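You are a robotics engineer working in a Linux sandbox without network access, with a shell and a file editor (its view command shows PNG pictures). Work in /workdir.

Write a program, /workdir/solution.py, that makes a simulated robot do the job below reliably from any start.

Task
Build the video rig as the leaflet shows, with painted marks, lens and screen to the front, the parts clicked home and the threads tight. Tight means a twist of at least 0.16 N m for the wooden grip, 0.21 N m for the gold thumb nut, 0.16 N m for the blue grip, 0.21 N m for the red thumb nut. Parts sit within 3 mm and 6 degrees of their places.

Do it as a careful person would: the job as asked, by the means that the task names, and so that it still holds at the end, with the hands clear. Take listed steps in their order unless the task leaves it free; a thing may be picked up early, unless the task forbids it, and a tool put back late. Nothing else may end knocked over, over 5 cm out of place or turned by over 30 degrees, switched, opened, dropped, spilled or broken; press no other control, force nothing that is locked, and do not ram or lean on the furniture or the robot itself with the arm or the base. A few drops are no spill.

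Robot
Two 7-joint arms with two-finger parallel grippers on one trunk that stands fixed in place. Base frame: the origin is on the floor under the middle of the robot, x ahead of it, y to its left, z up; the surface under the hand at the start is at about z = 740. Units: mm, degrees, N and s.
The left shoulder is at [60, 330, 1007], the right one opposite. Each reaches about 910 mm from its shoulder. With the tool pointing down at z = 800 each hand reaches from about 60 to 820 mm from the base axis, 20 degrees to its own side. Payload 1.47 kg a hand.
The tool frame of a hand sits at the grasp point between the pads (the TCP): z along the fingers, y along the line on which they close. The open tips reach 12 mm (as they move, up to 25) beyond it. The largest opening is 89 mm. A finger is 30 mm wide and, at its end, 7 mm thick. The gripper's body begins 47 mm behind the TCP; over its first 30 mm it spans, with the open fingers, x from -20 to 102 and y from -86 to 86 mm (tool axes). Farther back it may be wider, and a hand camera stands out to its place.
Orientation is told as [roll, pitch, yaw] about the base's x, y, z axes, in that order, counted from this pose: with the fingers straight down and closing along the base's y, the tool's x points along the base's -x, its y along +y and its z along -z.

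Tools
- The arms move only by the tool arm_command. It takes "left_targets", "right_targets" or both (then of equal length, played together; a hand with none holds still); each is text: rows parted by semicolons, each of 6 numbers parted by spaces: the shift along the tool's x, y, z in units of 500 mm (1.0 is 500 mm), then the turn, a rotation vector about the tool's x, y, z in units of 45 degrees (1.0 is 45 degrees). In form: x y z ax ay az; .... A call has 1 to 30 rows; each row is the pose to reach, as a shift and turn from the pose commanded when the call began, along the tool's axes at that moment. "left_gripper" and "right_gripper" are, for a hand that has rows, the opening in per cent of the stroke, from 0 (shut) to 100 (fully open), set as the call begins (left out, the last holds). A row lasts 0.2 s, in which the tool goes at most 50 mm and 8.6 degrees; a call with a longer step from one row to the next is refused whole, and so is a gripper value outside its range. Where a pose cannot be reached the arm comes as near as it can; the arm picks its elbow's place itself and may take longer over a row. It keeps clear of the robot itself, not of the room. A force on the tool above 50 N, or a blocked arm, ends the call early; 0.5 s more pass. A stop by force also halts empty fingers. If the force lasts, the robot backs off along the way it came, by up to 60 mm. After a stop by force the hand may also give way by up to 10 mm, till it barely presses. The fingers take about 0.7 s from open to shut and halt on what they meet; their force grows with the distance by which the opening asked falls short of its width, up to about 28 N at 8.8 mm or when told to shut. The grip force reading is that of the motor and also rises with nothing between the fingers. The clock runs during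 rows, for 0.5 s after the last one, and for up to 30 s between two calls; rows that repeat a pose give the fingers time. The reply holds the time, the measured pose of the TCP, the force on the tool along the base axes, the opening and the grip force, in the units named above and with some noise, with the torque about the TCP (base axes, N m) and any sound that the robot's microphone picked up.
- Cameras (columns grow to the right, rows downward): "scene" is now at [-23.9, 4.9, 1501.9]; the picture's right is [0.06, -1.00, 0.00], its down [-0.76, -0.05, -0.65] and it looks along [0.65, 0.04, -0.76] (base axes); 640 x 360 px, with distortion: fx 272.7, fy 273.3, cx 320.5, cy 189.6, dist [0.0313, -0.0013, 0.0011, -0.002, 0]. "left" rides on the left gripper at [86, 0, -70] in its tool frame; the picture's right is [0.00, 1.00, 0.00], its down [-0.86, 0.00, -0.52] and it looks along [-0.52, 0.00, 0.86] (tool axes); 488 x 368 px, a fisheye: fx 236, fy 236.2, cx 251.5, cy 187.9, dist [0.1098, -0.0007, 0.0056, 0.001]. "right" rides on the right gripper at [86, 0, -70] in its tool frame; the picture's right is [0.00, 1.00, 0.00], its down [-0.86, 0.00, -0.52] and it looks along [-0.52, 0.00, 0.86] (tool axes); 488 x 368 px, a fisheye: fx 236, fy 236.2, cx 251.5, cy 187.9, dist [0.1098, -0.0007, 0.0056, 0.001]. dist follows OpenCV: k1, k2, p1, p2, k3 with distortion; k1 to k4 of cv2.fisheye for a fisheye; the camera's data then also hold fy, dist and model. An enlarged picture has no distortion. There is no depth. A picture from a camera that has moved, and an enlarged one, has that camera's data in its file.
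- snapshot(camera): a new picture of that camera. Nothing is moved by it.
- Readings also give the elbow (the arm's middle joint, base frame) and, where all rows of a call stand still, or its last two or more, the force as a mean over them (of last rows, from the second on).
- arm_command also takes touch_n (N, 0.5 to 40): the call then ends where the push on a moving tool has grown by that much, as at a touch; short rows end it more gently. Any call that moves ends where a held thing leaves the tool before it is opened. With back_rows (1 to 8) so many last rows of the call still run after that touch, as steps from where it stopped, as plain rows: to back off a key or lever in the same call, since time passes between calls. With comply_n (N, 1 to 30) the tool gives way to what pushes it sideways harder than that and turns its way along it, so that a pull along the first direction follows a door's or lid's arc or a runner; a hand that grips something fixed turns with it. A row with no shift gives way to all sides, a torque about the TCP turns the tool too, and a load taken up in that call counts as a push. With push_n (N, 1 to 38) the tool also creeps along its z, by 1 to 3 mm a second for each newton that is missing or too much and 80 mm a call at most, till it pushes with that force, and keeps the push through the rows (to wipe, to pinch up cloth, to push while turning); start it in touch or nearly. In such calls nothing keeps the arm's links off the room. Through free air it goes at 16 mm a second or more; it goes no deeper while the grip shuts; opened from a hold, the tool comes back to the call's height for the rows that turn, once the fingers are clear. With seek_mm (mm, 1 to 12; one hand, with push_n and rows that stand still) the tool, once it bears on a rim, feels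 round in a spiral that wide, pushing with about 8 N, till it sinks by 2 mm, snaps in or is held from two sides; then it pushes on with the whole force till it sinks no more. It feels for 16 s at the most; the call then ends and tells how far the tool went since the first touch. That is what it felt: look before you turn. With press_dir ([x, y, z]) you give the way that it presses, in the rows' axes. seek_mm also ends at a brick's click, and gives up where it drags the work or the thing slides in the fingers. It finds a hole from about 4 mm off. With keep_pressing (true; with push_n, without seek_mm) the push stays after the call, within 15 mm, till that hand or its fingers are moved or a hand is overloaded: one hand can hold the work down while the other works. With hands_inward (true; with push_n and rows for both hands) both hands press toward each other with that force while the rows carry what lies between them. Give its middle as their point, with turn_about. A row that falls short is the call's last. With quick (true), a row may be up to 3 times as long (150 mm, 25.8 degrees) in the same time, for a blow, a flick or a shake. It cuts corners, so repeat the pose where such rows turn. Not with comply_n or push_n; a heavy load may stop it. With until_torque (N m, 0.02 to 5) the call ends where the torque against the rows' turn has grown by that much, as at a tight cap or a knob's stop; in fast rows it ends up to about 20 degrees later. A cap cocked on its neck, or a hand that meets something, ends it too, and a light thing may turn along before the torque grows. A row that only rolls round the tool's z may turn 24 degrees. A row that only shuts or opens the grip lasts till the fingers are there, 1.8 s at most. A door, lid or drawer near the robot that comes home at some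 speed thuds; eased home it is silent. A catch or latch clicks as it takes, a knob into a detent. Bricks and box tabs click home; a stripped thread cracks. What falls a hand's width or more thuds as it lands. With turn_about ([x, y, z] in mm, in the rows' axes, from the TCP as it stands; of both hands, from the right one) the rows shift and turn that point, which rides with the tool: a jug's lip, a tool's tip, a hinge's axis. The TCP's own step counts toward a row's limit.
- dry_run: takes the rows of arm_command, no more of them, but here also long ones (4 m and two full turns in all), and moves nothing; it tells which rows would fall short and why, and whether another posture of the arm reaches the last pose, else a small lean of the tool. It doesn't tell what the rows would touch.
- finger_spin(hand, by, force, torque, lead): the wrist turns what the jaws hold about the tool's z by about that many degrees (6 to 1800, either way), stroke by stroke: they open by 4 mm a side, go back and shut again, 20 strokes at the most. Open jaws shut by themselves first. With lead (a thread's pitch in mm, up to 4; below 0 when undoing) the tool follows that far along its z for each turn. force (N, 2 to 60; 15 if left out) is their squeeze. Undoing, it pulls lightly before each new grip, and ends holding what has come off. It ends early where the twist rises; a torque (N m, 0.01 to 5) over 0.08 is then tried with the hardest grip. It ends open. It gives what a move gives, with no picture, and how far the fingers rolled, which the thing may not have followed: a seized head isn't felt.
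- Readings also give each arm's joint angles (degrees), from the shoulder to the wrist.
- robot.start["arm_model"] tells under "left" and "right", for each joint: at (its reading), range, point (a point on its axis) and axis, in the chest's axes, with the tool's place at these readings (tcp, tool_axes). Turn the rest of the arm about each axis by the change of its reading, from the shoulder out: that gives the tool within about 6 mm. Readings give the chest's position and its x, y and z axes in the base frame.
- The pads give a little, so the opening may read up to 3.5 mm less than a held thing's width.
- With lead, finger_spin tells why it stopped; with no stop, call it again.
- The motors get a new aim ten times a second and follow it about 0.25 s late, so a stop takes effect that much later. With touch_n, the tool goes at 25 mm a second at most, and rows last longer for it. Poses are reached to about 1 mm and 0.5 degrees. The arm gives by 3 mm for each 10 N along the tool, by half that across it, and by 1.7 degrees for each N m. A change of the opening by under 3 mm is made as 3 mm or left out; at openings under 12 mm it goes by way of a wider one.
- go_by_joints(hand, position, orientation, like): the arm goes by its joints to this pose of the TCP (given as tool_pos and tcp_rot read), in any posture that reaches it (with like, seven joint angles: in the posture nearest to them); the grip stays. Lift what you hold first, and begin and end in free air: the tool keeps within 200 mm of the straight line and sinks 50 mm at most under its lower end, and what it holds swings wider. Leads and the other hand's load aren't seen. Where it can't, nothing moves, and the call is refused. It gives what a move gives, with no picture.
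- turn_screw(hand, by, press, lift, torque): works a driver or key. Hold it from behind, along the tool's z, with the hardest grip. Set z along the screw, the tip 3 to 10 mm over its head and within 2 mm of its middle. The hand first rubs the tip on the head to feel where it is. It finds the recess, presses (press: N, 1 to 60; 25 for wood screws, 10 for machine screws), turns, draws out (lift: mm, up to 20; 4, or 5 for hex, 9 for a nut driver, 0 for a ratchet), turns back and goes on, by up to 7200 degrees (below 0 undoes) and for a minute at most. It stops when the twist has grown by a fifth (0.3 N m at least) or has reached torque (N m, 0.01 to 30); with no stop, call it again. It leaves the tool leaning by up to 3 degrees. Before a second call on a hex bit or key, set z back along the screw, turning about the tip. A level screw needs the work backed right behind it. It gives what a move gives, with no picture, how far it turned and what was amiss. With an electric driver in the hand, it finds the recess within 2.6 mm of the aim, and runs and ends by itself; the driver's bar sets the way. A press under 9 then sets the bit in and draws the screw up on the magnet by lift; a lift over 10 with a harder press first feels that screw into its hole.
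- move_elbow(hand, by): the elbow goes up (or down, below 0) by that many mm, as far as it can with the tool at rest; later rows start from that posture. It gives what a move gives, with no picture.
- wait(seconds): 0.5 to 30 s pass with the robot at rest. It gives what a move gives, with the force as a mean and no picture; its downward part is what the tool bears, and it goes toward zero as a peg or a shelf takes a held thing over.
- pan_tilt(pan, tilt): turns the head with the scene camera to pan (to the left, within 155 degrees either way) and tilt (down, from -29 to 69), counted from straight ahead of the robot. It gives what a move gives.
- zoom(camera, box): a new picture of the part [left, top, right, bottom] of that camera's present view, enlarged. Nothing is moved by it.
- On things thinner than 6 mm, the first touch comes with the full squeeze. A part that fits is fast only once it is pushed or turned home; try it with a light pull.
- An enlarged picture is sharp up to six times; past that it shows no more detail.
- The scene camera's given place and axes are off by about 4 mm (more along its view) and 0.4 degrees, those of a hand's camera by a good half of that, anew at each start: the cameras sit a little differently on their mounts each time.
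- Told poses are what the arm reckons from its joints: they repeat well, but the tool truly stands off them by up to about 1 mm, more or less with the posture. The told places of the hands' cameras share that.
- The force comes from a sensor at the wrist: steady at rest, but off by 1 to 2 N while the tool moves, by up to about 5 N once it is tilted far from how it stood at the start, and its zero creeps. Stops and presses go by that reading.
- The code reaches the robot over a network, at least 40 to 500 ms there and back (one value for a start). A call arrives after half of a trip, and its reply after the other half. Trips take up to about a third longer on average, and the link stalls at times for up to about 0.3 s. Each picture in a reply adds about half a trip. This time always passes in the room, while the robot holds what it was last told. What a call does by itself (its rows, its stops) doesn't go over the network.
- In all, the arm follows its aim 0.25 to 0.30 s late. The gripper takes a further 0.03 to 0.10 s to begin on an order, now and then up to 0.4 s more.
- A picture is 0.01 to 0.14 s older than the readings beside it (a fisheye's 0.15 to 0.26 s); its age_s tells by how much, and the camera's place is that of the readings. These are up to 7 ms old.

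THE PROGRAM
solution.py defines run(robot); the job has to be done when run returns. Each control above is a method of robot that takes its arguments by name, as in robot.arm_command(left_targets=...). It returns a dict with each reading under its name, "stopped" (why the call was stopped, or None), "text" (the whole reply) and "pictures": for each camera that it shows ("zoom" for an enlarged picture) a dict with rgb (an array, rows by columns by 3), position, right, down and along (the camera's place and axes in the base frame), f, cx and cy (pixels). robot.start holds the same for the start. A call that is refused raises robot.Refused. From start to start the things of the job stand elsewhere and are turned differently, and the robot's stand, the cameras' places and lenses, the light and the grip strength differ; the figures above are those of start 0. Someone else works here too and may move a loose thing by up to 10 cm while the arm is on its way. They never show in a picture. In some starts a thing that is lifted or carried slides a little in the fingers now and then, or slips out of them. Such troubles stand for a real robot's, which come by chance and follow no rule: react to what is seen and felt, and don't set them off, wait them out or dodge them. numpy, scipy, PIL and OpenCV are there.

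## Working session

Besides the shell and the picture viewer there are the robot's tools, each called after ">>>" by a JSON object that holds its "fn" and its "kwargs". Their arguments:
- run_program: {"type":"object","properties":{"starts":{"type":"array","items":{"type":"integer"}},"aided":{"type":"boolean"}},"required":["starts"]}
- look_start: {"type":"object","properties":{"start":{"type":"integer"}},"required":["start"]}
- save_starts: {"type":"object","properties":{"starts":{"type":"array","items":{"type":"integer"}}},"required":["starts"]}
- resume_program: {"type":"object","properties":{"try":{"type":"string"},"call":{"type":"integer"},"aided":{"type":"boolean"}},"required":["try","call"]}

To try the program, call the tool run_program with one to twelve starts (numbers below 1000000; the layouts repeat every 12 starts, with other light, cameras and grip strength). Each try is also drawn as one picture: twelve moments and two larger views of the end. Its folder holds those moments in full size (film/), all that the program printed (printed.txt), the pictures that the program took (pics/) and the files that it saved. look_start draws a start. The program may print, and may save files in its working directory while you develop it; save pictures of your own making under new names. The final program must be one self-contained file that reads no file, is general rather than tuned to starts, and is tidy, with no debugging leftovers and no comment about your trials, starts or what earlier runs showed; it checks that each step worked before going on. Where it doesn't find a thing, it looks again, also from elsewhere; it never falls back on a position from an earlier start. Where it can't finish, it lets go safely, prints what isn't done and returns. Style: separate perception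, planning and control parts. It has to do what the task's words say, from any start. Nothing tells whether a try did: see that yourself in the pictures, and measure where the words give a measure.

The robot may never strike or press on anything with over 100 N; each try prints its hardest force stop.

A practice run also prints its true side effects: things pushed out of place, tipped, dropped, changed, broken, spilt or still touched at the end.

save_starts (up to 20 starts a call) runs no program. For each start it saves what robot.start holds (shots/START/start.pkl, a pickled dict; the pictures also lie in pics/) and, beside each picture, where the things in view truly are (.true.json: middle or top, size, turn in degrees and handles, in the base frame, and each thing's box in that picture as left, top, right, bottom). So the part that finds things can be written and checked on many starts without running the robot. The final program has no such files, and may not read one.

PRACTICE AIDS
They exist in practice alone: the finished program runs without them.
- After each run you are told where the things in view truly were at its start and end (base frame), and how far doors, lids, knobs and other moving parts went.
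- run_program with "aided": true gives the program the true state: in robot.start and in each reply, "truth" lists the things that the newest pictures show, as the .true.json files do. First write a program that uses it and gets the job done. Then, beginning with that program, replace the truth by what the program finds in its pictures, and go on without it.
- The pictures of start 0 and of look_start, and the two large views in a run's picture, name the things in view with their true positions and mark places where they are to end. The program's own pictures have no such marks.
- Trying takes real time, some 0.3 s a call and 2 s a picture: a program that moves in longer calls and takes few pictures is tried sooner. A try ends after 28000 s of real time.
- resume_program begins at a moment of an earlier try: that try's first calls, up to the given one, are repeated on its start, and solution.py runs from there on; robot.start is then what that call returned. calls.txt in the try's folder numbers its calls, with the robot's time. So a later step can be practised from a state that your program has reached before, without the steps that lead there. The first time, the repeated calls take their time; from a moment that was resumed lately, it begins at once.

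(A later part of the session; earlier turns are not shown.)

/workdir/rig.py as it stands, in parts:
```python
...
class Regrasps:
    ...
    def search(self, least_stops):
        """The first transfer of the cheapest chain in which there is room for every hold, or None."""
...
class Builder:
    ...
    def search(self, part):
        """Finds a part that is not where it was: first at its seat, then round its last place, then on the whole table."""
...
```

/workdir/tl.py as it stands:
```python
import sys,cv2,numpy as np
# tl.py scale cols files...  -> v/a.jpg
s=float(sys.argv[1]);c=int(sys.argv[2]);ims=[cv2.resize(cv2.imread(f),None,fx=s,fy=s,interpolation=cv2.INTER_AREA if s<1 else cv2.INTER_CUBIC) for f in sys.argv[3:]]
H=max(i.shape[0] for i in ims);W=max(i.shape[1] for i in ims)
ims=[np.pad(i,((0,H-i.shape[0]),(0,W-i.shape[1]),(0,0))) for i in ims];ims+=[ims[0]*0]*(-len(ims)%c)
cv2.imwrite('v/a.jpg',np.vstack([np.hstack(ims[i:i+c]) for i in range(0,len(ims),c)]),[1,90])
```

```bash
cd /workdir && ls runs/031_start35/ov | awk -F_ '$1>=1020 && $1<=1095' | tr '\n' ' '; grep -E "rig |INSPECT|pair|inserted|=====" runs/031_start35/log.txt | awk '$1>=560 && $1<=1095' | cut -c1-140; tail -50 runs/031_start35/log.txt | grep -v "^[0-9]*    [lr]" | cut -c1-150; cat src/e_tracking.py
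```

```text
1025_hand.jpg 1025_pair.jpg 1028_hand.jpg 1028_pair.jpg 1031_hand.jpg 1031_pair.jpg 1081_pair.jpg 1092_pair.jpg 609  rig True (595.1 31.4 747.6) -0.5 err(0.1 -0.6 0.1)
609  pair seat-nominal (-0.2 -0.2 -0.3) (0.0 -0.0 -0.0) held-seat (-2.3 -1.4 52.8) (0.0 1.2 0.3)
612  rig True (595.1 31.4 747.6) -0.5 err(0.1 -0.6 0.1)
612  pair seat-nominal (0.0 -0.2 -0.1) (0.1 0.0 -0.0) held-seat (-0.6 -0.5 28.6) (0.1 0.5 -0.2)
617  inserted True clicks 6 height 2.0
621  rig True (595.2 31.1 747.6) -0.5 err(0.2 -0.9 0.1)
621  pair seat-nominal (-0.1 0.1 -0.0) (0.1 -0.1 -0.0) held-seat (0.8 -0.6 0.4) (-0.0 1.4 -0.2)
621  INSPECT top bar fast False (1.0 0.4 1.5)
621 ===== gold thumb nut
647  rig True (595.3 31.3 747.6) -0.5 err(0.3 -0.7 0.1)
647  pair seat-nominal (0.9 -0.9 -0.1) (-0.2 0.4 0.0) held-seat (-4.4 -0.6 42.4) (0.0 -0.7 0.3)
650  rig True (595.5 31.6 747.6) -0.3 err(0.5 -0.4 0.1)
650  pair seat-nominal (0.9 -1.2 -0.2) (-0.1 0.3 -0.0) held-seat (0.1 -1.0 19.5) (0.0 -0.3 0.1)
664  inserted True clicks 6 height 7.9
675  rig True (594.9 31.7 747.6) -0.3 err(-0.1 -0.3 0.1)
675  pair seat-nominal (1.0 -1.6 -0.2) (-0.1 0.4 -0.0) held-seat (-1.2 1.3 -0.0) (-0.1 0.0 -0.0)
675  INSPECT gold thumb nut fast True (1.8 -0.0 0.1)
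675 ===== red thumb nut
690  rig True (596.0 32.1 747.6) -0.5 err(1.0 0.1 0.1)
690  pair seat-nominal (1.2 -0.9 0.2) (-0.1 0.3 -0.4) held-seat (-4.0 -0.4 43.9) (-1.5 -1.3 1.1)
693  rig True (596.1 32.4 747.6) -0.5 err(1.1 0.4 0.1)
693  pair seat-nominal (-0.2 -1.1 -0.0) (0.2 0.4 -0.1) held-seat (2.7 -0.4 20.2) (-0.2 -0.4 -0.6)
696  rig True (596.2 32.3 747.6) -0.5 err(1.2 0.3 0.1)
696  pair seat-nominal (1.1 -1.0 -0.2) (0.4 0.3 0.2) held-seat (-1.3 -0.1 19.1) (-0.4 0.2 -0.4)
707  inserted True clicks 6 height 9.9
718  rig True (595.5 31.2 747.6) -0.5 err(0.5 -0.8 0.1)
718  pair seat-nominal (-0.1 -0.3 0.9) (0.2 0.4 -0.1) held-seat (-1.2 1.2 -0.2) (-0.1 0.0 0.1)
718  INSPECT red thumb nut fast True (1.7 -0.2 0.1)
718 ===== mic mount
733  rig True (595.3 30.9 747.6) -0.4 err(0.3 -1.1 0.1)
733  pair seat-nominal (0.1 -1.2 -0.0) (-0.1 0.3 0.1) held-seat (-3.3 0.3 43.1) (0.3 -0.3 0.6)
736  rig True (595.6 31.1 747.6) -0.4 err(0.6 -0.9 0.1)
736  pair seat-nominal (-0.0 -1.1 0.2) (-0.1 0.3 0.1) held-seat (-0.5 -0.3 20.9) (0.6 0.1 -0.1)
745  inserted True clicks 7 height -0.7
749  rig True (595.6 31.1 747.6) -0.4 err(0.6 -0.9 0.1)
749  pair seat-nominal (-0.0 -1.0 0.4) (-0.1 0.3 0.2) held-seat (0.2 -1.5 -0.3) (-0.2 -1.0 -0.7)
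749  INSPECT mic mount fast True (1.5 -0.3 1.3)
749 ===== LED light
829  rig True (595.8 32.8 747.6) -0.6 err(0.8 0.8 0.1)
829  pair seat-nominal (0.8 -0.8 0.4) (0.1 0.4 0.1) held-seat (-2.5 5.9 29.6) (-0.1 -0.3 0.5)
832  rig True (595.7 32.8 747.6) -0.5 err(0.7 0.8 0.1)
832  pair seat-nominal (1.1 -1.0 0.6) (0.1 0.4 0.0) held-seat (-0.4 0.6 21.7) (0.2 0.4 0.0)
843  inserted True clicks 8 height 2.5
847  rig True (595.7 32.9 747.6) -0.6 err(0.7 0.9 0.1)
847  pair seat-nominal (1.0 -0.6 0.5) (0.3 0.3 0.0) held-seat (-0.3 -0.6 2.0) (0.2 0.2 0.1)
847  INSPECT LED light fast True (0.6 2.0 0.3)
847 ===== monitor
872  rig True (596.5 32.6 747.6) -0.5 err(1.5 0.6 0.1)
872  pair seat-nominal (0.4 -0.7 0.1) (0.3 0.1 -0.2) held-seat (-3.4 -2.2 46.7) (-0.2 -0.8 1.0)
875  rig True (596.6 32.8 747.6) -0.5 err(1.6 0.8 0.1)
875  pair seat-nominal (0.3 -0.7 0.1) (0.2 0.1 -0.2) held-seat (0.3 -0.2 20.7) (-0.0 -0.5 -0.2)
886  inserted True clicks 9 height 1.9
890  rig True (596.0 32.7 747.6) -0.3 err(1.0 0.7 0.1)
890  pair seat-nominal (0.4 -0.7 0.1) (0.1 0.2 -0.2) held-seat (-0.3 0.1 0.2) (-0.2 -0.9 0.1)
890  INSPECT monitor fast True (0.4 0.2 0.9)
890 ===== diffuser
905  rig True (597.1 32.0 747.6) -0.4 err(2.1 -0.0 0.1)
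905  pair seat-nominal (-0.9 -0.7 0.8) (0.1 -0.3 0.2) held-seat (-2.8 -9.3 79.2) (-0.6 -0.2 0.5)
908  rig True (597.1 31.9 747.6) -0.4 err(2.1 -0.1 0.1)
908  pair seat-nominal (-1.2 -0.6 0.8) (0.0 -0.1 0.0) held-seat (0.0 0.5 54.1) (0.6 0.1 -0.2)
913  inserted True clicks 9 height 2.3
917  rig True (596.9 31.7 747.6) -0.4 err(1.9 -0.3 0.1)
917  pair seat-nominal (-0.6 -0.8 0.8) (-0.0 -0.3 0.1) held-seat (-0.5 -0.1 2.0) (0.1 -0.3 -0.2)
917  INSPECT diffuser fast False (0.6 2.0 0.3)
917 ===== teal battery
985  rig True (596.3 31.6 747.6) -0.3 err(1.3 -0.4 0.1)
985  pair seat-nominal (0.5 -1.2 0.5) (0.0 0.0 -0.2) held-seat (-3.3 0.7 64.5) (0.2 0.5 0.3)
988  rig True (596.9 31.6 747.6) -0.3 err(1.9 -0.4 0.1)
988  pair seat-nominal (0.8 -1.1 0.3) (-0.0 -0.1 -0.2) held-seat (-1.0 0.4 41.6) (0.4 0.8 0.3)
996  inserted True clicks 9 height 14.3
1000  rig True (596.1 31.5 747.6) -0.6 err(1.1 -0.5 0.1)
1000  pair seat-nominal (0.7 -1.0 0.1) (-0.0 -0.2 -0.0) held-seat (1.5 0.1 13.4) (0.5 -1.9 0.5)
1000  INSPECT teal battery fast False (1.5 13.4 2.0)
1013  rig True (594.8 31.7 747.6) -0.5 err(-0.2 -0.3 0.1)
1013  pair seat-nominal (1.0 -1.3 -0.1) (0.1 -0.0 0.0) held-seat (-0.1 0.2 0.3) (0.3 -0.2 0.4)
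1013  INSPECT teal battery fast True (0.2 0.3 0.5)
1013 ===== microphone
1025  rig True (596.0 30.9 747.6) -0.5 err(1.0 -1.1 0.1)
1025  pair seat-nominal (0.3 -1.4 0.1) (-0.0 0.0 -0.2) held-seat (-4.3 -1.2 39.8) (-0.4 -1.8 0.3)
1028  rig True (595.2 31.0 747.6) -0.4 err(0.2 -1.0 0.1)
1028  pair seat-nominal (0.4 1.0 0.2) (-0.1 0.0 -0.4) held-seat (0.7 -3.5 14.6) (0.1 0.1 0.2)
1031  rig True (595.2 31.1 747.6) -0.4 err(0.2 -0.9 0.1)
1031  pair seat-nominal (0.7 1.0 0.2) (-0.0 0.1 -0.1) held-seat (-0.7 -0.1 14.8) (-0.1 -0.1 -0.2)
1077  inserted True clicks 11 height -0.1
1081  rig True (596.1 31.1 747.6) -0.5 err(1.1 -0.9 0.1)
1081  pair seat-nominal (-0.0 1.4 -0.0) (-0.0 0.0 -0.7) held-seat (0.4 -3.6 0.4) (-0.5 -1.7 0.7)
1081  INSPECT microphone fast True (3.6 0.4 1.9)
1092  rig True (595.4 31.5 747.6) -0.6 err(0.4 -0.5 0.1)
1092  pair seat-nominal (0.3 1.7 -0.2) (-0.1 -0.0 -0.1) held-seat (0.3 -4.1 1.0) (-0.5 -1.5 0.5)
1092  INSPECT microphone fast True (4.1 1.0 1.7)
1304  INSPECT microphone fast True (3.1 1.1 1.7)
1304 CHECKPOINT 20 t 2994 cpu 491
1304 ===== audit
1315  rig True (593.2 32.9 747.6) 0.6 err(0.2 -0.1 0.1)
1315  audit microphone (5479.2 6504.8)
1315  audit teal battery (1680.2 2056.1)
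1315  audit diffuser (5753.5 5760.4)
1315  audit monitor (10772.0 11284.6)
1315  audit LED light (5705.1 6193.9)
1315  audit mic mount (1033.1 1104.8)
1315  audit red thumb nut (1847.9 1847.9)
1315  audit gold thumb nut (1845.5 1855.8)
1315  audit top bar (11139.7 14220.8)
1315  audit blue grip (4281.1 4364.0)
1315  audit wooden grip (4291.1 4550.6)
1315  audit lens hood (10415.8 10491.4)
1315  audit yellow filter (1918.1 1952.0)
1315  audit purple filter (1474.7 1884.6)
1315  audit memory card (271.7 496.7)
1315  audit bubble level (692.0 704.0)
1315  audit orange battery (1213.4 1426.7)
1315  audit camera (17284.5 18564.0)
1315  audit release plate (116.1 129.0)
1315  audit filter holder (4836.1 5126.8)
1322  rig True (592.3 31.8 747.6) 0.5 err(-0.7 -1.2 0.1)
1329  rig True (685.1 30.4 747.6) 0.2 err(0.1 -1.6 0.1)
1338  rig True (691.4 30.8 747.6) 0.1 err(-0.6 -1.2 0.1)
1342 HOME True (4.4 0.3)


# ======================================================================================================
# Perception: keeping track of things
# ======================================================================================================

MARK_UNKNOWN, MARK_INFERRED, MARK_SEEN = range(3)


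def recheck(thing, fresh, earlier, ground, others):
    """A loose thing as fresh views show it at about the same place, or None; earlier views help unless it has moved."""
    for views in [fresh + earlier] * bool(earlier) + [fresh]:
        best = reconsider(thing, views, ground, others, 1.12)
        latest = best if views is fresh else best and sighting_at(thing.part, best.thing.pose, fresh, ground, others, 0.4)
        if latest and latest.quality > max(0.5, best.quality - 0.22) and np.less(gap(latest.thing.pose, best.thing.pose), (4, 5)).all():
            return Thing(thing.part, latest.thing.pose, tuple(view.picture for view in showing(latest.thing, views))[:7])
    return None


def facing(thing, views, others):
    """Of the poses that differ only by the place of its mark, the one that the views bear out; and how sure that is."""
    poses = thing.pose @ thing.part.twins
    shown = np.array([mark_shown(Thing(thing.part, T), views, others) for T in poses])
    best = shown.argmax() if shown.max() > shown[0] + 0.2 else 0
    lead = shown[best] - np.delete(shown, best).max(initial=-1)
    return poses[best], MARK_SEEN if shown[best] > 0.5 else MARK_INFERRED if lead > 0.45 else MARK_UNKNOWN


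def colour_areas(thing, views, others):
    """How much of the thing's faces in view has its colours, and how much is in view."""
    shape, areas = thing.part.shape, np.zeros(2)
    for view in views:
        picture = view.picture
        points, piece, area = shape.surface(frame_along(apply(inv(thing.pose), picture.eye) - shape.middle), shape.radius / 16, True)
        points = apply(thing.pose, points)
        seen = picture.shows(points)
        seen[seen] = unhidden(points[seen], picture.eye, others)
        pixels, colours = np.round(picture.project(points[seen])[0]).astype(int), np.array(shape.colours, object)[piece[seen]]
        for colour in set(colours) - {None}:
            own = pixels[colours == colour]
            areas += area * np.array([np.sum(view.distance(colour, (own[:, 1], own[:, 0]), 0.055) < 16), len(own)])
    return areas


def colours_shown(thing, views, others):
    alike, area = colour_areas(thing, views, others)
    return alike / (area + 10)


def rated_fit(thing, spread, tool, views, others):
    """Fits a held thing to the views; returns how much that explains, how well, and the guess."""
    guess = Guess([thing], spread, tool @ pose(12 * Z))
    fit_edges([guess], [view.picture for view in views], others, (4, 3, 2, 1.3, 0.8))
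    alike, area = colour_areas(guess.things[0], views, others)
    merit = (2.5 * alike - 1.5 * area) / (0.2 * thing.part.shape.radius + 2) + 2 * guess.seen * (guess.support - 0.4)
    return merit, guess.support + alike / (area + 10), guess


def fit_in_hand(thing, tool, views, others):
    """A guess of a held thing, fitted to the views; it may have slid or swung between the pads."""
    part, firm, loose = thing.part, [1.2, 0.4, 1.2, 0.8, 2.5, 0.8], [4, 0.4, 4, 0.8, 6, 0.8]
    random = np.random.default_rng(0)
    steps = random.normal(0, 1, (2400, 6)) * [4, 0, 4, 0, 11, 0] * random.uniform(0.3, 1.4, (2400, 1))
    steps[::2, :3] -= np.outer(random.uniform(0, 28, 1200), unit(tool[2, :3] * [1, 0, 1]))
    poses = Guess([thing], loose, tool @ pose(12 * Z)).motion(steps) @ thing.pose
    area, length, _, lines = agreement(part, poses, views)
    likely = [T for _, T in distinct(part, zip(area / (0.2 * part.shape.radius + 2) + length - 0.1 * lines, poses), 4, 6)]
    rated = []
    for favour, spread, T in [(1.12, firm, thing.pose), (1.05, loose, thing.pose)] + [(1.0, loose, T) for T in likely]:
        merit, quality, guess = rated_fit(Thing(part, T), spread, tool, views, others)
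        rated.append((favour * merit, quality, guess))
    best, kept = (max(some, key=lambda rating: rating[0]) for some in (rated, rated[:2]))
    return (kept if kept[1] > best[1] - 0.05 else best)[2]


def better_lookalike(thing, tool, views, others):
    """A guess of a held thing turned another way, if the views clearly speak for that."""
    own, *turned_ones = (rated_fit(Thing(thing.part, thing.pose @ T), [4, 1.5, 4, 0.8, 6, 0.8], tool, views, others)
                         for T in [np.eye(4)] + thing.part.lookalikes)
    merit, quality, guess = max(turned_ones, key=lambda rating: rating[0], default=own)
    return guess if merit > 1.1 * abs(own[0]) and quality > max(own[1], 1.45) else None


def fit_rig(scene, pictures, others):
    """Fits the rig as one body, if it is about where it was; tells whether it is."""
    plate, guesses = scene.rig[PLATE].pose, []
    for offset in itertools.product((0, -6, 6), (0, -6, 6), [0]):
        things = [Thing(thing.part, shifted(thing.pose, offset)) for thing in scene.rig.values()]
        guesses.append(Guess(things, [4, 4, 0.3, 0.1, 0.1, 1.5], plate))
        fit_edges(guesses[-1:], pictures, others, (4, 3, 2, 1.3, 0.8))
        if guesses[-1].support > 0.62:
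            break
    best = max(guesses, key=lambda guess: guess.support - 0.02 * min(np.linalg.norm(guess.moved[:2]), 6))
    found = best.support > 0.3 + 0.03 * min(np.linalg.norm(best.moved[:2]), 6)
    if found:
        scene.move_rig(best.pose)
    return found


def fit_pair(held, parent, pictures, others):
    """Fits a guess of a part together with the thing that takes it, so that their relation is exact; returns its seat."""
    seat = parent.pose @ pose(held.things[0].part.seat)
    holder = Guess([parent], [0.8, 0.8, 0.5, 0.3, 0.3, 0.7], seat)
    fit_edges([held, holder], pictures, others, (1.6, 1.2, 0.8, 0.8))
    return holder.pose @ pose(held.things[0].part.seat)


def fit_at_seat(thing, seat, views, others, least=1.1):
    """A guess of a part that was left in this pose at its seat, and may have sunk in; None if it is not seen there."""
    part, rated = thing.part, []
    seats = seat @ part.spins
    seat = seats[gap(seats, thing.pose)[1].argmin()]
    top = np.clip(thing.pose[2, 3] - seat[2, 3], 0, part.entry)
    starts = [shifted(seat, height * Z) for height in np.arange(0, top + 5, 4)] + [thing.pose]
    for favour, spread, T in [(0.05, [0.8, 0.8, 0.6, 1, 1, 1], seat)] + [(0, [1.5, 1.5, 3, 2, 2, 2], T) for T in starts]:
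        guess = Guess([Thing(part, T)], spread)
        fit_edges([guess], [view.picture for view in views], others, (3, 2, 1.3, 0.8))
        shown = colours_shown(guess.things[0], views, others)
        if min(guess.support, shown) > 0.45:
            rated.append((guess.support + shown + favour, guess))
    rating, guess = max(rated, key=lambda pair: pair[0], default=(0, None))
    return guess if rating > least else None


def misfit(thing, seat):
    """How far a part is beside its seat and above it, and by how many degrees it is turned."""
    part = thing.part
    turn = angle(thing.pose[:3, 2], seat[:3, 2]) if part.turns == ROUND else gap(seat @ part.spins, thing.pose)[1].min()
    return np.linalg.norm(thing.pose[:2, 3] - seat[:2, 3]), thing.pose[2, 3] - seat[2, 3], turn


def in_mouth(thing, seat):
    """Whether a part sits in its seat, so that a push or a turn would drive it home."""
    return np.less(misfit(thing, seat), (3.5, (thing.part.entry + thing.part.travel) / (1 + bool(thing.part.travel)) + 1, 7)).all()


def whole_rig(scene):
    """What has been built so far as one part, in the base plate's frame."""
    back = inv(scene.rig[PLATE].pose)
    return Part("rig", [(apply(back @ thing.pose, points), colour)
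                        for thing in scene.rig.values() for points, colour in thing.part.model], fixed=True)
```

```bash
cd /workdir && python3 tl.py 1.0 1 runs/031_start35/ov/1031_pair.jpg runs/031_start35/ov/1081_pair.jpg runs/031_start35/ov/1092_pair.jpg; grep -n "def mount_model" -A14 src/b_parts.py; grep -n "mic mount" -A2 src/b_parts.py; grep -h "INSPECT microphone\|INSPECT mic mount" runs/03*/log.txt runs/02[89]*/log.txt | cut -c1-70; for f in runs/03*/log.txt runs/02[89]*/log.txt; do awk '/===== microphone/{p=1} p&&/pair/{print FILENAME,$0}' $f | head -4 | cut -c6-110; done
```

```text
111:def mount_model():
112-    return (socket(span(58), span(30.5), (21.8, 28.4), span(51), span(23), 0.0, "red") + foot(18.3)
113-            + box(span(58), span(30.5), (18.3, 21.8), "red") + box([-29.3], span(16), (20.5, 26), "white"))
114-
115-
116-def light_model():
117-    pieces = (socket(span(33.5), span(75.4), (30, 67.6), span(15.7, 4), span(41), 0.0, "grey") + foot(18.4, -2.7)
118-              + box(span(33.5), span(75.4), (18.4, 30), "grey") + box((-25.3, -16.75), span(75.4), (18.4, 21.2), "grey")
119-              + box([-17], span(61), (22, 63), "leds"))
120-    for side in (1, -1):
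121-        pieces += box((-22.2, -16.75), (side * 33.6, side * 37.7), (21.2, 67.6), "grey")
122-        pieces += box((-25.3, -22.2), (side * 30, side * 37.7), (21.2, 67.6), "grey")
123-    return pieces
124-
125-
246:    Part("mic mount", mount_model(), "top bar", (0, SHOE_Y, 10), 13,
247-         press=(0, 0, 22), mark=(([-29.3], span(12), (21.5, 25)), "white", 0.9)),
248-    Part("LED light", light_model(), "top bar", (2.7, 0, 9.5), 13.5, press=(0, 0, 68)),
--
255:    Part("microphone", mic_model(), "mic mount", (0, 0, 21.8), 6.6, press=(0, 0, 26),
256-         tender=[(0, -63.1), (1, 14.9), (2, 31.8)]),
257-]
898  INSPECT mic mount fast True (1.4 -0.3 0.5)
1142  INSPECT microphone fast False (0.4 0.9 1.1)
1154  INSPECT microphone fast True (0.5 0.7 1.6)
731  INSPECT mic mount fast True (1.2 -0.1 0.5)
922  INSPECT microphone fast False (2.1 2.4 2.0)
938  INSPECT microphone fast True (0.5 0.3 1.7)
677  INSPECT mic mount fast True (1.9 -0.5 0.7)
885  INSPECT microphone fast False (1.6 2.4 2.9)
899  INSPECT microphone fast True (0.1 0.4 1.5)
695  INSPECT mic mount fast True (1.7 -0.1 0.5)
929  INSPECT microphone fast True (0.0 0.5 1.7)
749  INSPECT mic mount fast True (1.5 -0.3 1.3)
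1081  INSPECT microphone fast True (3.6 0.4 1.9)
1092  INSPECT microphone fast True (4.1 1.0 1.7)
1116  INSPECT microphone fast True (3.2 1.1 1.5)
1131  INSPECT microphone fast True (3.5 0.4 1.2)
1142  INSPECT microphone fast True (3.6 0.8 1.4)
1175  INSPECT microphone fast True (3.8 0.6 1.6)
1202  INSPECT microphone fast True (3.7 0.6 1.5)
1227  INSPECT microphone fast True (3.3 1.1 1.5)
1242  INSPECT microphone fast True (3.5 0.5 1.4)
1253  INSPECT microphone fast True (3.7 0.5 1.4)
1278  INSPECT microphone fast True (3.1 1.3 1.5)
1293  INSPECT microphone fast True (3.7 1.0 1.8)
1304  INSPECT microphone fast True (3.1 1.1 1.7)
777  INSPECT mic mount fast False (1.4 2.3 3.2)
791  INSPECT mic mount fast True (1.6 -0.9 0.5)
1032  INSPECT microphone fast False (0.7 1.3 1.0)
1048  INSPECT microphone fast True (0.4 0.5 1.6)
858  INSPECT mic mount fast True (1.4 -0.1 0.4)
1056  INSPECT microphone fast False (1.9 2.2 1.8)
1072  INSPECT microphone fast True (0.4 0.2 1.4)
882  INSPECT mic mount fast True (1.6 -0.3 1.2)
1133  INSPECT microphone fast True (0.8 0.4 2.2)
904  INSPECT mic mount fast True (1.1 -0.4 0.7)
1178  INSPECT microphone fast True (0.3 -0.6 2.0)
660  INSPECT mic mount fast True (1.4 0.2 0.2)
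863  INSPECT microphone fast False (0.8 0.7 0.8)
878  INSPECT microphone fast True (0.2 0.4 1.4)
913  INSPECT mic mount fast True (0.7 0.0 1.7)
703  INSPECT mic mount fast True (0.8 0.1 0.9)
1033  INSPECT microphone fast True (3.7 2.5 2.9)
1046  INSPECT microphone fast True (1.9 1.1 2.2)
800  INSPECT mic mount fast True (1.2 -0.2 0.1)
991  INSPECT microphone fast True (1.4 1.8 2.5)
714  INSPECT mic mount fast True (1.6 -0.5 1.0)
1035  INSPECT microphone fast True (2.4 2.4 2.8)
030_start31/log.txt 1128  pair seat-nominal (0.1 -0.8 0.0) (-0.0 -0.0 -0.3) held-seat (-5.5 -1.6 36.7) (-
030_start31/log.txt 1131  pair seat-nominal (0.1 1.0 0.2) (-0.0 0.0 -0.7) held-seat (0.3 -2.9 14.4) (-0.6
030_start31/log.txt 1134  pair seat-nominal (-0.0 0.3 0.2) (-0.0 -0.0 -0.4) held-seat (-0.3 0.6 13.6) (-0
030_start31/log.txt 1142  pair seat-nominal (0.2 -0.9 -0.3) (-0.0 0.0 -0.3) held-seat (0.3 -0.2 0.9) (-0.
030_start32/log.txt 911  pair seat-nominal (-0.4 -1.0 0.0) (0.0 0.0 0.1) held-seat (-4.6 -0.9 40.1) (0.1 
030_start32/log.txt 914  pair seat-nominal (-0.2 -0.8 -0.0) (0.0 -0.0 0.3) held-seat (0.6 0.4 14.6) (0.0 
030_start32/log.txt 922  pair seat-nominal (0.2 0.2 0.1) (0.0 -0.0 -0.1) held-seat (-0.9 -2.0 2.4) (-0.5 
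030_start32/log.txt 938  pair seat-nominal (0.8 -0.9 0.3) (0.0 -0.0 -0.0) held-seat (0.5 -0.1 0.3) (-0.5 
030_start34/log.txt 872  pair seat-nominal (-0.1 0.2 0.0) (-0.0 -0.0 0.2) held-seat (-4.8 -5.5 40.6) (0.2
030_start34/log.txt 875  pair seat-nominal (-0.2 -1.1 0.1) (0.0 -0.0 -0.2) held-seat (-1.0 1.1 14.1) (0.3
030_start34/log.txt 885  pair seat-nominal (-0.8 -0.1 0.1) (0.1 -0.0 0.4) held-seat (0.7 -1.5 2.4) (0.8 -
030_start34/log.txt 899  pair seat-nominal (-0.6 -0.6 -0.1) (-0.0 0.0 0.5) held-seat (-0.1 -0.0 0.4) (-0.
031_start33/log.txt 913  pair seat-nominal (-0.3 -0.5 -0.3) (0.0 0.0 0.0) held-seat (-0.9 -0.0 39.6) (-0.
031_start33/log.txt 916  pair seat-nominal (-0.7 -1.2 -0.2) (0.0 -0.0 0.0) held-seat (0.7 0.6 14.5) (0.0 
031_start33/log.txt 929  pair seat-nominal (-1.1 -0.8 -0.0) (0.0 0.0 0.1) held-seat (0.0 0.0 0.5) (0.6 -1
031_start35/log.txt 1025  pair seat-nominal (0.3 -1.4 0.1) (-0.0 0.0 -0.2) held-seat (-4.3 -1.2 39.8) (-0
031_start35/log.txt 1028  pair seat-nominal (0.4 1.0 0.2) (-0.1 0.0 -0.4) held-seat (0.7 -3.5 14.6) (0.1 
031_start35/log.txt 1031  pair seat-nominal (0.7 1.0 0.2) (-0.0 0.1 -0.1) held-seat (-0.7 -0.1 14.8) (-0.
031_start35/log.txt 1081  pair seat-nominal (-0.0 1.4 -0.0) (-0.0 0.0 -0.7) held-seat (0.4 -3.6 0.4) (-0.
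031_start40/log.txt 1021  pair seat-nominal (0.2 0.2 0.1) (-0.0 0.0 0.1) held-seat (-1.6 -1.4 32.4) (0.2 
031_start40/log.txt 1024  pair seat-nominal (0.1 0.1 0.0) (-0.0 0.0 -0.0) held-seat (0.6 -0.2 14.7) (0.2 
031_start40/log.txt 1032  pair seat-nominal (-0.1 0.2 -0.2) (0.0 -0.0 0.1) held-seat (0.7 -0.1 1.3) (-0.2
031_start40/log.txt 1048  pair seat-nominal (-0.8 0.2 -0.1) (0.0 -0.0 0.5) held-seat (0.4 0.0 0.5) (0.4 -
031_start44/log.txt 1043  pair seat-nominal (0.6 -1.2 0.2) (0.0 0.0 0.4) held-seat (-4.8 -3.0 39.2) (0.2 
031_start44/log.txt 1046  pair seat-nominal (0.3 0.3 0.1) (-0.0 0.0 -0.1) held-seat (1.0 -1.6 14.2) (-0.3
031_start44/log.txt 1056  pair seat-nominal (0.1 0.2 0.1) (0.0 -0.0 -0.0) held-seat (0.7 -1.8 2.2) (0.2 -
031_start44/log.txt 1072  pair seat-nominal (0.0 -1.4 0.2) (-0.0 0.0 -0.3) held-seat (0.4 0.0 0.2) (-0.6 
028_start24/log.txt 1117  pair seat-nominal (-0.2 0.5 0.1) (-0.0 -0.0 0.1) held-seat (-3.8 -0.9 37.9) (-0
028_start24/log.txt 1120  pair seat-nominal (0.3 0.6 0.2) (-0.0 0.0 -0.3) held-seat (0.3 -0.3 15.4) (-0.5
028_start24/log.txt 1133  pair seat-nominal (0.3 -0.8 -0.2) (-0.0 -0.0 0.1) held-seat (0.8 0.1 0.4) (0.0 
028_start26/log.txt 1163  pair seat-nominal (-0.1 -0.1 -0.0) (0.0 -0.0 0.0) held-seat (-2.3 -2.3 37.8) (-
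028_start26/log.txt 1166  pair seat-nominal (-0.1 -0.2 -0.0) (0.0 -0.0 -0.0) held-seat (0.7 0.1 15.2) (-0
028_start26/log.txt 1178  pair seat-nominal (-0.7 -1.5 0.1) (0.0 -0.0 0.2) held-seat (0.2 0.2 -0.6) (-1.6
028_start27/log.txt 852  pair seat-nominal (-0.8 -0.5 -0.1) (-0.1 -0.1 0.5) held-seat (-5.6 0.2 38.5) (-0
028_start27/log.txt 855  pair seat-nominal (-0.5 -0.8 -0.0) (-0.0 -0.0 0.3) held-seat (0.4 -0.5 14.0) (-0
028_start27/log.txt 863  pair seat-nominal (-0.2 -0.5 -0.1) (0.0 0.0 0.4) held-seat (-0.8 0.1 0.7) (0.7 -
028_start27/log.txt 878  pair seat-nominal (-0.8 -0.3 -0.1) (-0.0 -0.0 0.7) held-seat (0.2 0.0 0.4) (-0.0
029_start29/log.txt 970  pair seat-nominal (-0.0 -1.0 -0.0) (0.0 0.0 -0.1) held-seat (-8.9 -1.5 39.6) (-0
029_start29/log.txt 973  pair seat-nominal (-0.1 0.9 0.0) (-0.0 -0.0 0.1) held-seat (0.5 -2.2 14.6) (-0.2
029_start29/log.txt 1021  pair seat-nominal (0.0 -0.5 -0.0) (0.0 0.0 -0.1) held-seat (-0.5 -0.1 17.0) (0.
029_start29/log.txt 1033  pair seat-nominal (-0.7 0.0 0.2) (0.0 0.0 0.1) held-seat (0.6 -3.6 2.5) (0.5 -2
029_start30/log.txt 975  pair seat-nominal (0.0 -0.3 -0.0) (0.0 0.0 0.1) held-seat (-7.1 -1.1 39.6) (0.0 
029_start30/log.txt 978  pair seat-nominal (-0.3 0.8 -0.0) (-0.0 -0.0 0.2) held-seat (0.4 -1.9 16.5) (-0.
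029_start30/log.txt 981  pair seat-nominal (-0.2 0.0 0.0) (0.0 -0.0 -0.0) held-seat (-0.5 1.6 14.2) (-0.1
029_start30/log.txt 991  pair seat-nominal (-0.5 -0.0 0.1) (0.0 0.0 -0.3) held-seat (0.7 -1.2 1.8) (0.4 -
029_start37/log.txt 929  pair seat-nominal (-0.0 -0.5 -0.0) (0.0 0.0 -0.0) held-seat (-5.9 -1.2 39.4) (-0
029_start37/log.txt 932  pair seat-nominal (-0.0 0.4 0.1) (-0.0 -0.0 0.1) held-seat (0.8 -2.3 15.2) (-0.3
029_start37/log.txt 980  pair seat-nominal (-0.1 1.0 -0.0) (-0.0 0.0 0.2) held-seat (-0.1 -2.2 15.4) (-0.
029_start37/log.txt 1035  pair seat-nominal (-0.6 -0.4 -0.1) (0.0 -0.0 0.3) held-seat (0.6 -2.3 2.4) (0.2
```

View /workdir/v/a.jpg

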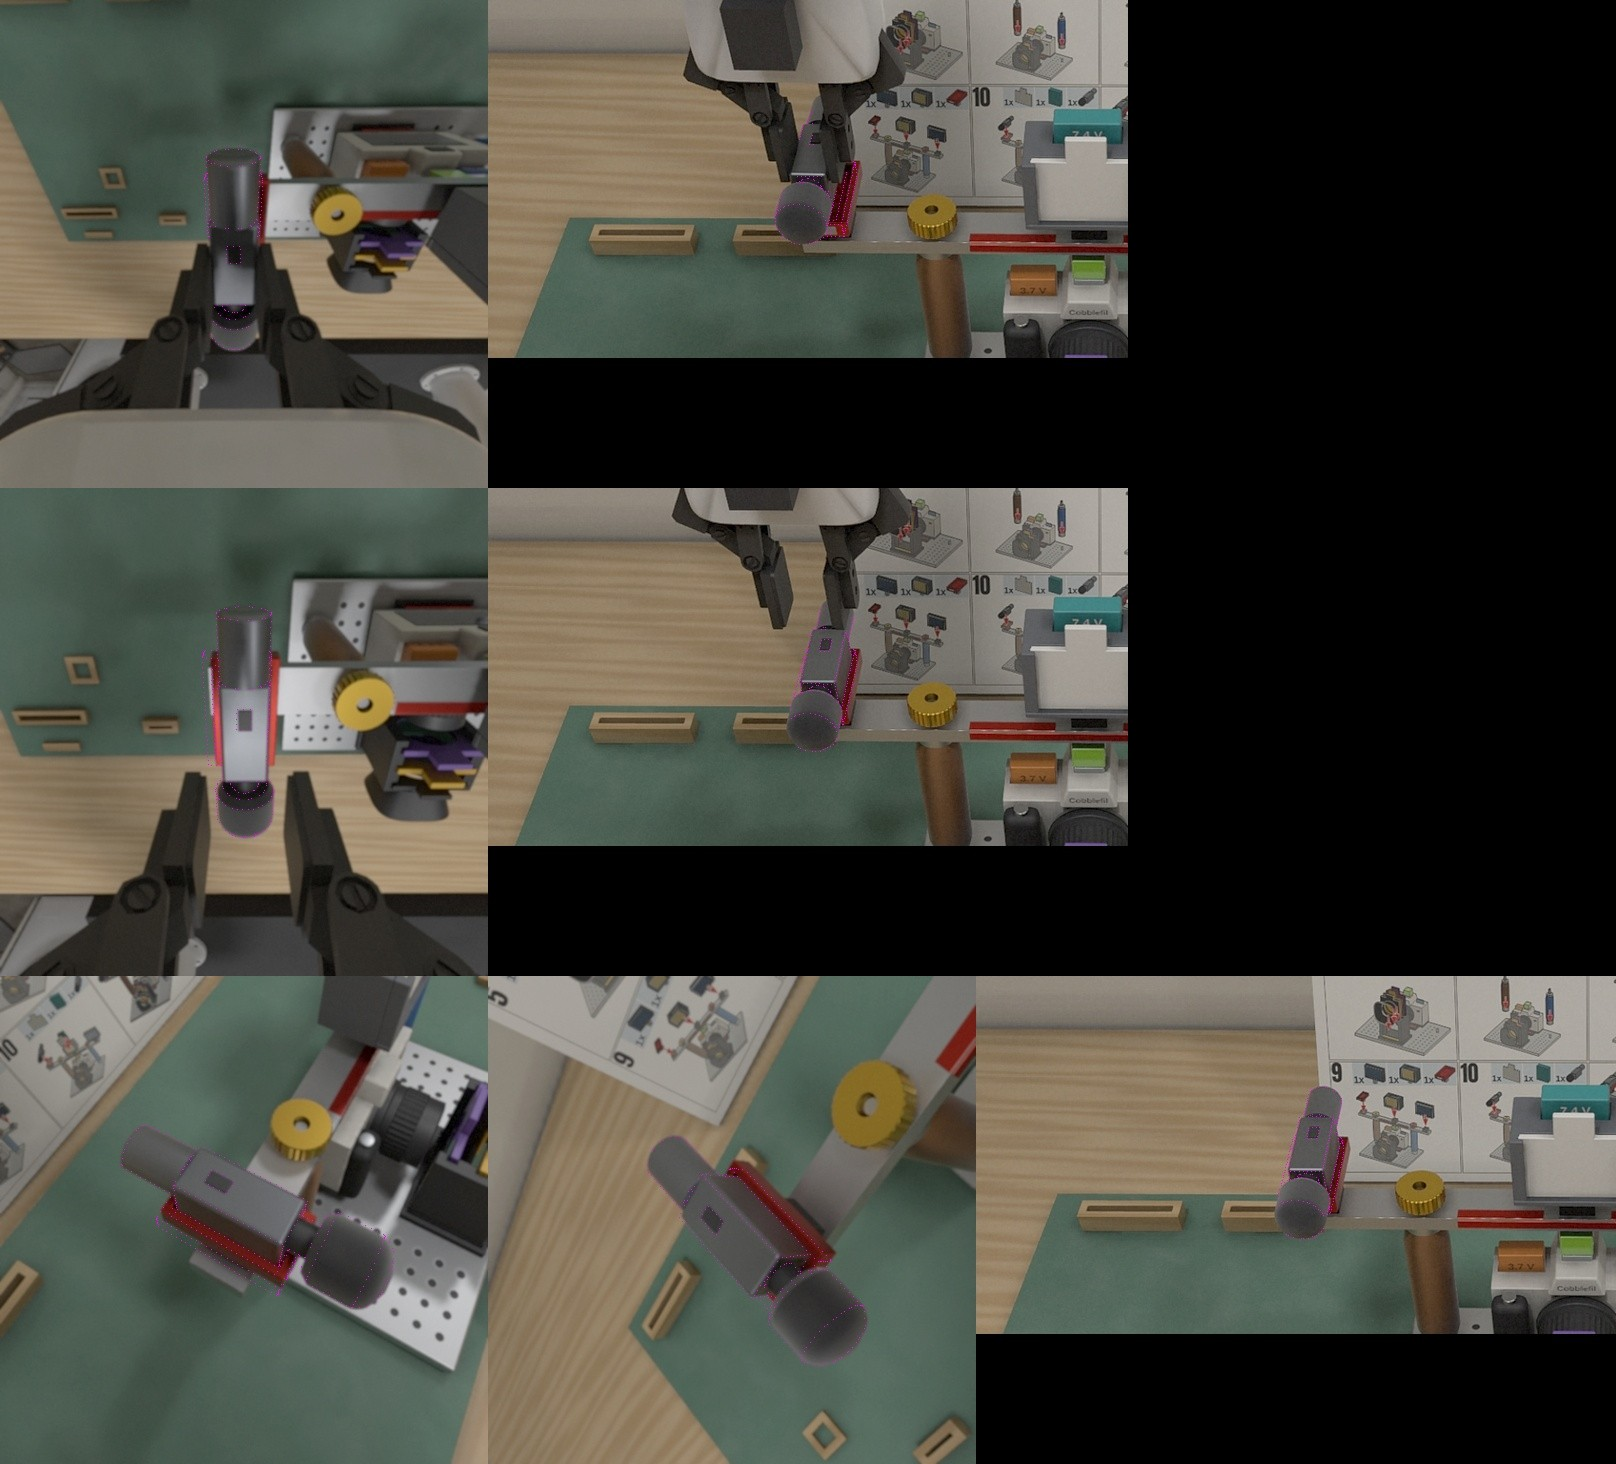

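```bash
cd /workdir && cat > st1.py <<'E'
import re,glob,numpy as np,collections,sys
D=collections.defaultdict(list)
for f in sorted(glob.glob('runs/02[89]*/log.txt')+glob.glob('runs/03*/log.txt')):
    if len(sys.argv)>1 and f[5:8]<sys.argv[1]:continue
    last=None;fin={}
    for l in open(f):
        if ' pair ' in l:last=[np.array(x.split(),float) for x in re.findall(r'\(([^)]*)\)',l)]
        m=re.search(r'INSPECT (.*) fast',l)
        if m:fin[m[1]]=last
    for k,v in fin.items():D[k].append(np.r_[v[0],v[2],v[3]])
np.set_printoptions(precision=1,suppress=True,linewidth=200)
for k,v in D.items():
    v=np.array(v);print('%-15s'%k,len(v),'seat-nom',np.median(v[:,:3],0),'held-seat',np.median(v[:,3:6],0),np.median(v[:,6:],0),'sd',v[:,3:6].std(0))
E
python3 st1.py; sed -n 1,60p src/b_parts.py | grep -n "SHOE_Y\|STUD\|FRONT_X" ; sed -n 92,135p src/b_parts.py; sed -n 222,262p src/b_parts.py
```

```text
filter holder   16 seat-nom [ 0.2  0.  -0.4] held-seat [-0.4  0.2  0.6] [0.1 0.1 0.1] sd [0.2 0.2 0.3]
release plate   16 seat-nom [0.  0.1 0.2] held-seat [0.1 0.1 0. ] [0.  0.1 0. ] sd [0.1 0.1 0.1]
camera          16 seat-nom [0.8 0.  0. ] held-seat [-0.5  0.1  0.7] [ 0.2 -0.3 -0.3] sd [1.5 0.2 0.4]
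orange battery  16 seat-nom [0.2 0.1 0.7] held-seat [-0.1 -0.1 -0.5] [0.1 0.  0. ] sd [0.2 0.2 0.1]
bubble level    16 seat-nom [0.4 0.  0.2] held-seat [-0.9  0.2  0.3] [ 0.3 -0.5  0.2] sd [0.2 0.1 0.3]
memory card     15 seat-nom [0.  0.4 0.5] held-seat [-0.1 -0.1  0. ] [-0.3  0.3  0.1] sd [0.2 0.2 0.7]
purple filter   15 seat-nom [-0.1  0.1  0.1] held-seat [0.2 0.2 0.2] [ 0.  -0.2  0. ] sd [0.8 0.3 0.4]
yellow filter   15 seat-nom [ 0.2  0.1 -0.1] held-seat [-0.4  0.5  0.5] [ 0.2  0.2 -0.1] sd [0.6 0.3 0.3]
lens hood       15 seat-nom [ 0.1  0.1 -0.3] held-seat [0.9 0.1 0.6] [-0.1 -1.6  0. ] sd [0.8 0.6 0.3]
wooden grip     15 seat-nom [ 0.1  0.2 -0.1] held-seat [-0.6 -0.1  0. ] [0.1 0.3 0. ] sd [0.2 0.1 0.2]
blue grip       15 seat-nom [-0.1 -0.1 -0.2] held-seat [ 0.1  0.3 -0.5] [-0.1  0.2 -0.2] sd [0.2 0.1 0.3]
top bar         14 seat-nom [-0.2 -0.1  0.1] held-seat [-0.1 -0.6  0.3] [0.1 1.8 0.1] sd [0.5 0.5 0.3]
gold thumb nut  14 seat-nom [ 0.  -1.  -0.3] held-seat [-0.1  0.9 -0.1] [ 0.  -0.3  0. ] sd [0.7 0.6 0.1]
red thumb nut   14 seat-nom [-0.6 -0.3  0.1] held-seat [ 0.8  0.4 -0.4] [-0.1 -0.2  0.1] sd [1.2 0.5 0.6]
mic mount       14 seat-nom [-0.1  0.   0. ] held-seat [ 0.  -1.4 -0.2] [-0.2 -0.3 -0.2] sd [0.5 0.3 0.3]
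LED light       14 seat-nom [-0.6  0.2  0.2] held-seat [ 0.  -0.9 -0.3] [-0.2 -0.2  0.2] sd [0.1 0.6 0.6]
monitor         14 seat-nom [-0.8  0.1  0.1] held-seat [-0.3  0.2 -0.3] [ 0.2  0.6 -0.2] sd [0.4 0.4 0.6]
diffuser        13 seat-nom [-0.3 -0.7  0.1] held-seat [-0.1  0.   1.2] [ 0.1 -0.4 -0.1] sd [0.3 0.3 0.5]
teal battery    13 seat-nom [ 0.2 -0.8 -0.1] held-seat [0.2 0.2 0.3] [ 0.2 -0.8  0.1] sd [0.5 0.1 0.2]
microphone      13 seat-nom [-0.5 -0.8 -0.1] held-seat [0.4 0.  0.5] [ 0.  -1.6 -0.1] sd [0.6 1.  0.7]
7:FRONT_X, STUD_X, STUD_Y, SHOE_Y = -48.6, 45.0, 97.2, 161.0
25:    for x, depth, width, top in ((FRONT_X, 52.8, 77.0, 18.8), (STUD_X, 43.0, 57.2, 16.8)):
28:        pieces += barrel(2, (STUD_X, side * STUD_Y), [(12, 3), (25, 3)], None, 12)
            + barrel(2, (0, 0), [(119, 12.5), (125, 12.5)], None) + barrel(2, (0, 0), [(125, 3), (146, 3)], None, 12))


def bar_model():
    pieces = box(span(28), span(360), (0, 9.6), "steel")
    for y in (-SHOE_Y, 0, SHOE_Y):
        pieces += shoe(0, y, (9.6, 22.5), 22, "black")
    for side in (1, -1):
        marks = (side * 21, side * 75.5)
        pieces += disc(2, (0, side * STUD_Y), 9.7, 5, None, 16) + box((-14, -6.3), marks, [9.7], "red")
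        pieces += box([-14.1], marks, (1, 9.6), "red")
    return pieces


def nut_model(colour):
    return (barrel(2, (0, 0), [(4, 14.7), (14.7, 14.7)], colour) + barrel(2, (0, 0), [(0, 10), (4, 10)], colour)
            + disc(2, (0, 0), 14.8, 4.3, None, 16) + disc(2, (0, 0), -0.1, 4.3, None, 16))


def mount_model():
    return (socket(span(58), span(30.5), (21.8, 28.4), span(51), span(23), 0.0, "red") + foot(18.3)
            + box(span(58), span(30.5), (18.3, 21.8), "red") + box([-29.3], span(16), (20.5, 26), "white"))


def light_model():
    pieces = (socket(span(33.5), span(75.4), (30, 67.6), span(15.7, 4), span(41), 0.0, "grey") + foot(18.4, -2.7)
              + box(span(33.5), span(75.4), (18.4, 30), "grey") + box((-25.3, -16.75), span(75.4), (18.4, 21.2), "grey")
              + box([-17], span(61), (22, 63), "leds"))
    for side in (1, -1):
        pieces += box((-22.2, -16.75), (side * 33.6, side * 37.7), (21.2, 67.6), "grey")
        pieces += box((-25.3, -22.2), (side * 30, side * 37.7), (21.2, 67.6), "grey")
    return pieces


def monitor_model():
    return box(span(15.8), span(86.3), (18.6, 74.8), "grey") + box([-8.1], span(78), (24, 70.3), "screen") + foot(18.6)


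def mic_model():
    axis = (0, 16.9)
    return (box(span(49), span(20.5), (0, 25.4), "metal") + barrel(0, axis, [(24.5, 10.4), (50.7, 10.4)], "metal")
            + barrel(0, axis, [(-33.5, 7), (-24.5, 7)], "black") + box(span(10.2, 9.3), span(6.4), [25.7], "black")
            + barrel(0, axis, [(-63.1, 7), (-61, 11.4), (-56, 14.9), (-37, 14.9), (-33.5, 11.3)], "grey"))

ORANGE, TEAL, CARD = (14.6, 29.7, 43.7), (14.4, 39.5, 47.5), (2.1, 23.8, 31.7)
ROUND = 24
PLATE = Part("base plate", plate_model(), fixed=True)
KIT = [
    Part("filter holder", holder_model(), "base plate", (FRONT_X, 0, 12), 7.5,
         press=(0, 0, 8), mark=(([-25.75], span(50), (9, 14.5)), "yellow", 0.9)),
    Part("release plate", release_model(), "base plate", (STUD_X, 0, 12), 5.5,
         press=(0, 0, 19), mark=(([-21.2], span(13), (7, 10)), "white", 0.9)),
    Part("camera", camera_model(), "release plate", (0, 0, 14), 5, press=(1, 0, 86)),
    Part("orange battery", card_model(ORANGE, "orange"), "camera", (4, 37, 35.7), 29.3,
         turns=2, press=(0, 0, 44), mark=label(ORANGE)),
    Part("bubble level", level_model(), "camera", (1, 0, 80), 6, turns=4, press=(0, 0, 22)),
    Part("memory card", card_model(CARD, "blue"), "camera", (4, -38, 44.7), 20.3,
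         turns=2, press=(0, 0, 32), mark=label(CARD)),
    Part("purple filter", filter_model("purple"), "filter holder", (17, 0, 8), 70, "slide", turns=2, press=(0, 0, 92)),
    Part("yellow filter", filter_model("yellow"), "filter holder", (-0.8, 0, 8), 70, "slide", turns=2, press=(0, 0, 92)),
    Part("lens hood", hood_model(), "filter holder", (-18.2, 0, 8), 70, "slide",
         press=(0, 0, 86), tender=[(0, -38.0)], give=1.3),
    Part("wooden grip", grip_model("brown"), "base plate", (STUD_X, STUD_Y, 12.5), 12.5, "thread", ROUND, tight=0.16, travel=6),
    Part("blue grip", grip_model("blue"), "base plate", (STUD_X, -STUD_Y, 12.5), 12.5, "thread", ROUND, tight=0.16, travel=6),
    Part("top bar", bar_model(), "base plate", (STUD_X, 0, 137.7), 20.5, "slide",
         press=(0, 0, 23), mark=(((-13, -7.5), (25, 72), [9.7]), "red", 0.9)),
    Part("gold thumb nut", nut_model("gold"), "top bar", (0, STUD_Y, 10), 11.3, "thread", ROUND, tight=0.21, travel=8),
    Part("red thumb nut", nut_model("red"), "top bar", (0, -STUD_Y, 10), 11.3, "thread", ROUND, tight=0.21, travel=8),
    Part("mic mount", mount_model(), "top bar", (0, SHOE_Y, 10), 13,
         press=(0, 0, 22), mark=(([-29.3], span(12), (21.5, 25)), "white", 0.9)),
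    Part("LED light", light_model(), "top bar", (2.7, 0, 9.5), 13.5, press=(0, 0, 68)),
    Part("monitor", monitor_model(), "top bar", (0, -SHOE_Y, 10), 13,
         press=(0, 0, 75), mark=(([-8.1], span(60), (20.3, 29)), None, 0.25)),
    Part("diffuser", tabbed_model((3.9, 65.4, 45), (23.5, 61.5), "white"), "LED light", (-19.5, 0, 21.2), 46, "slide",
         turns=2, press=(0, 0, 62)),
    Part("teal battery", card_model(TEAL, "teal"), "LED light", (4, 0, 33.6), 34,
         turns=2, press=(0, 0, 48), mark=label(TEAL)),
    Part("microphone", mic_model(), "mic mount", (0, 0, 21.8), 6.6, press=(0, 0, 26),
         tender=[(0, -63.1), (1, 14.9), (2, 31.8)]),
]
PARTS = {part.name: part for part in [PLATE] + KIT}
BAR = PARTS["top bar"]
LEAFLET = Part("leaflet", [(np.array([(x, y, z) for y in span(425) for x, z in ((0, 0), (160, 0), (160, 260))], float), "white")],
               fixed=True)
```

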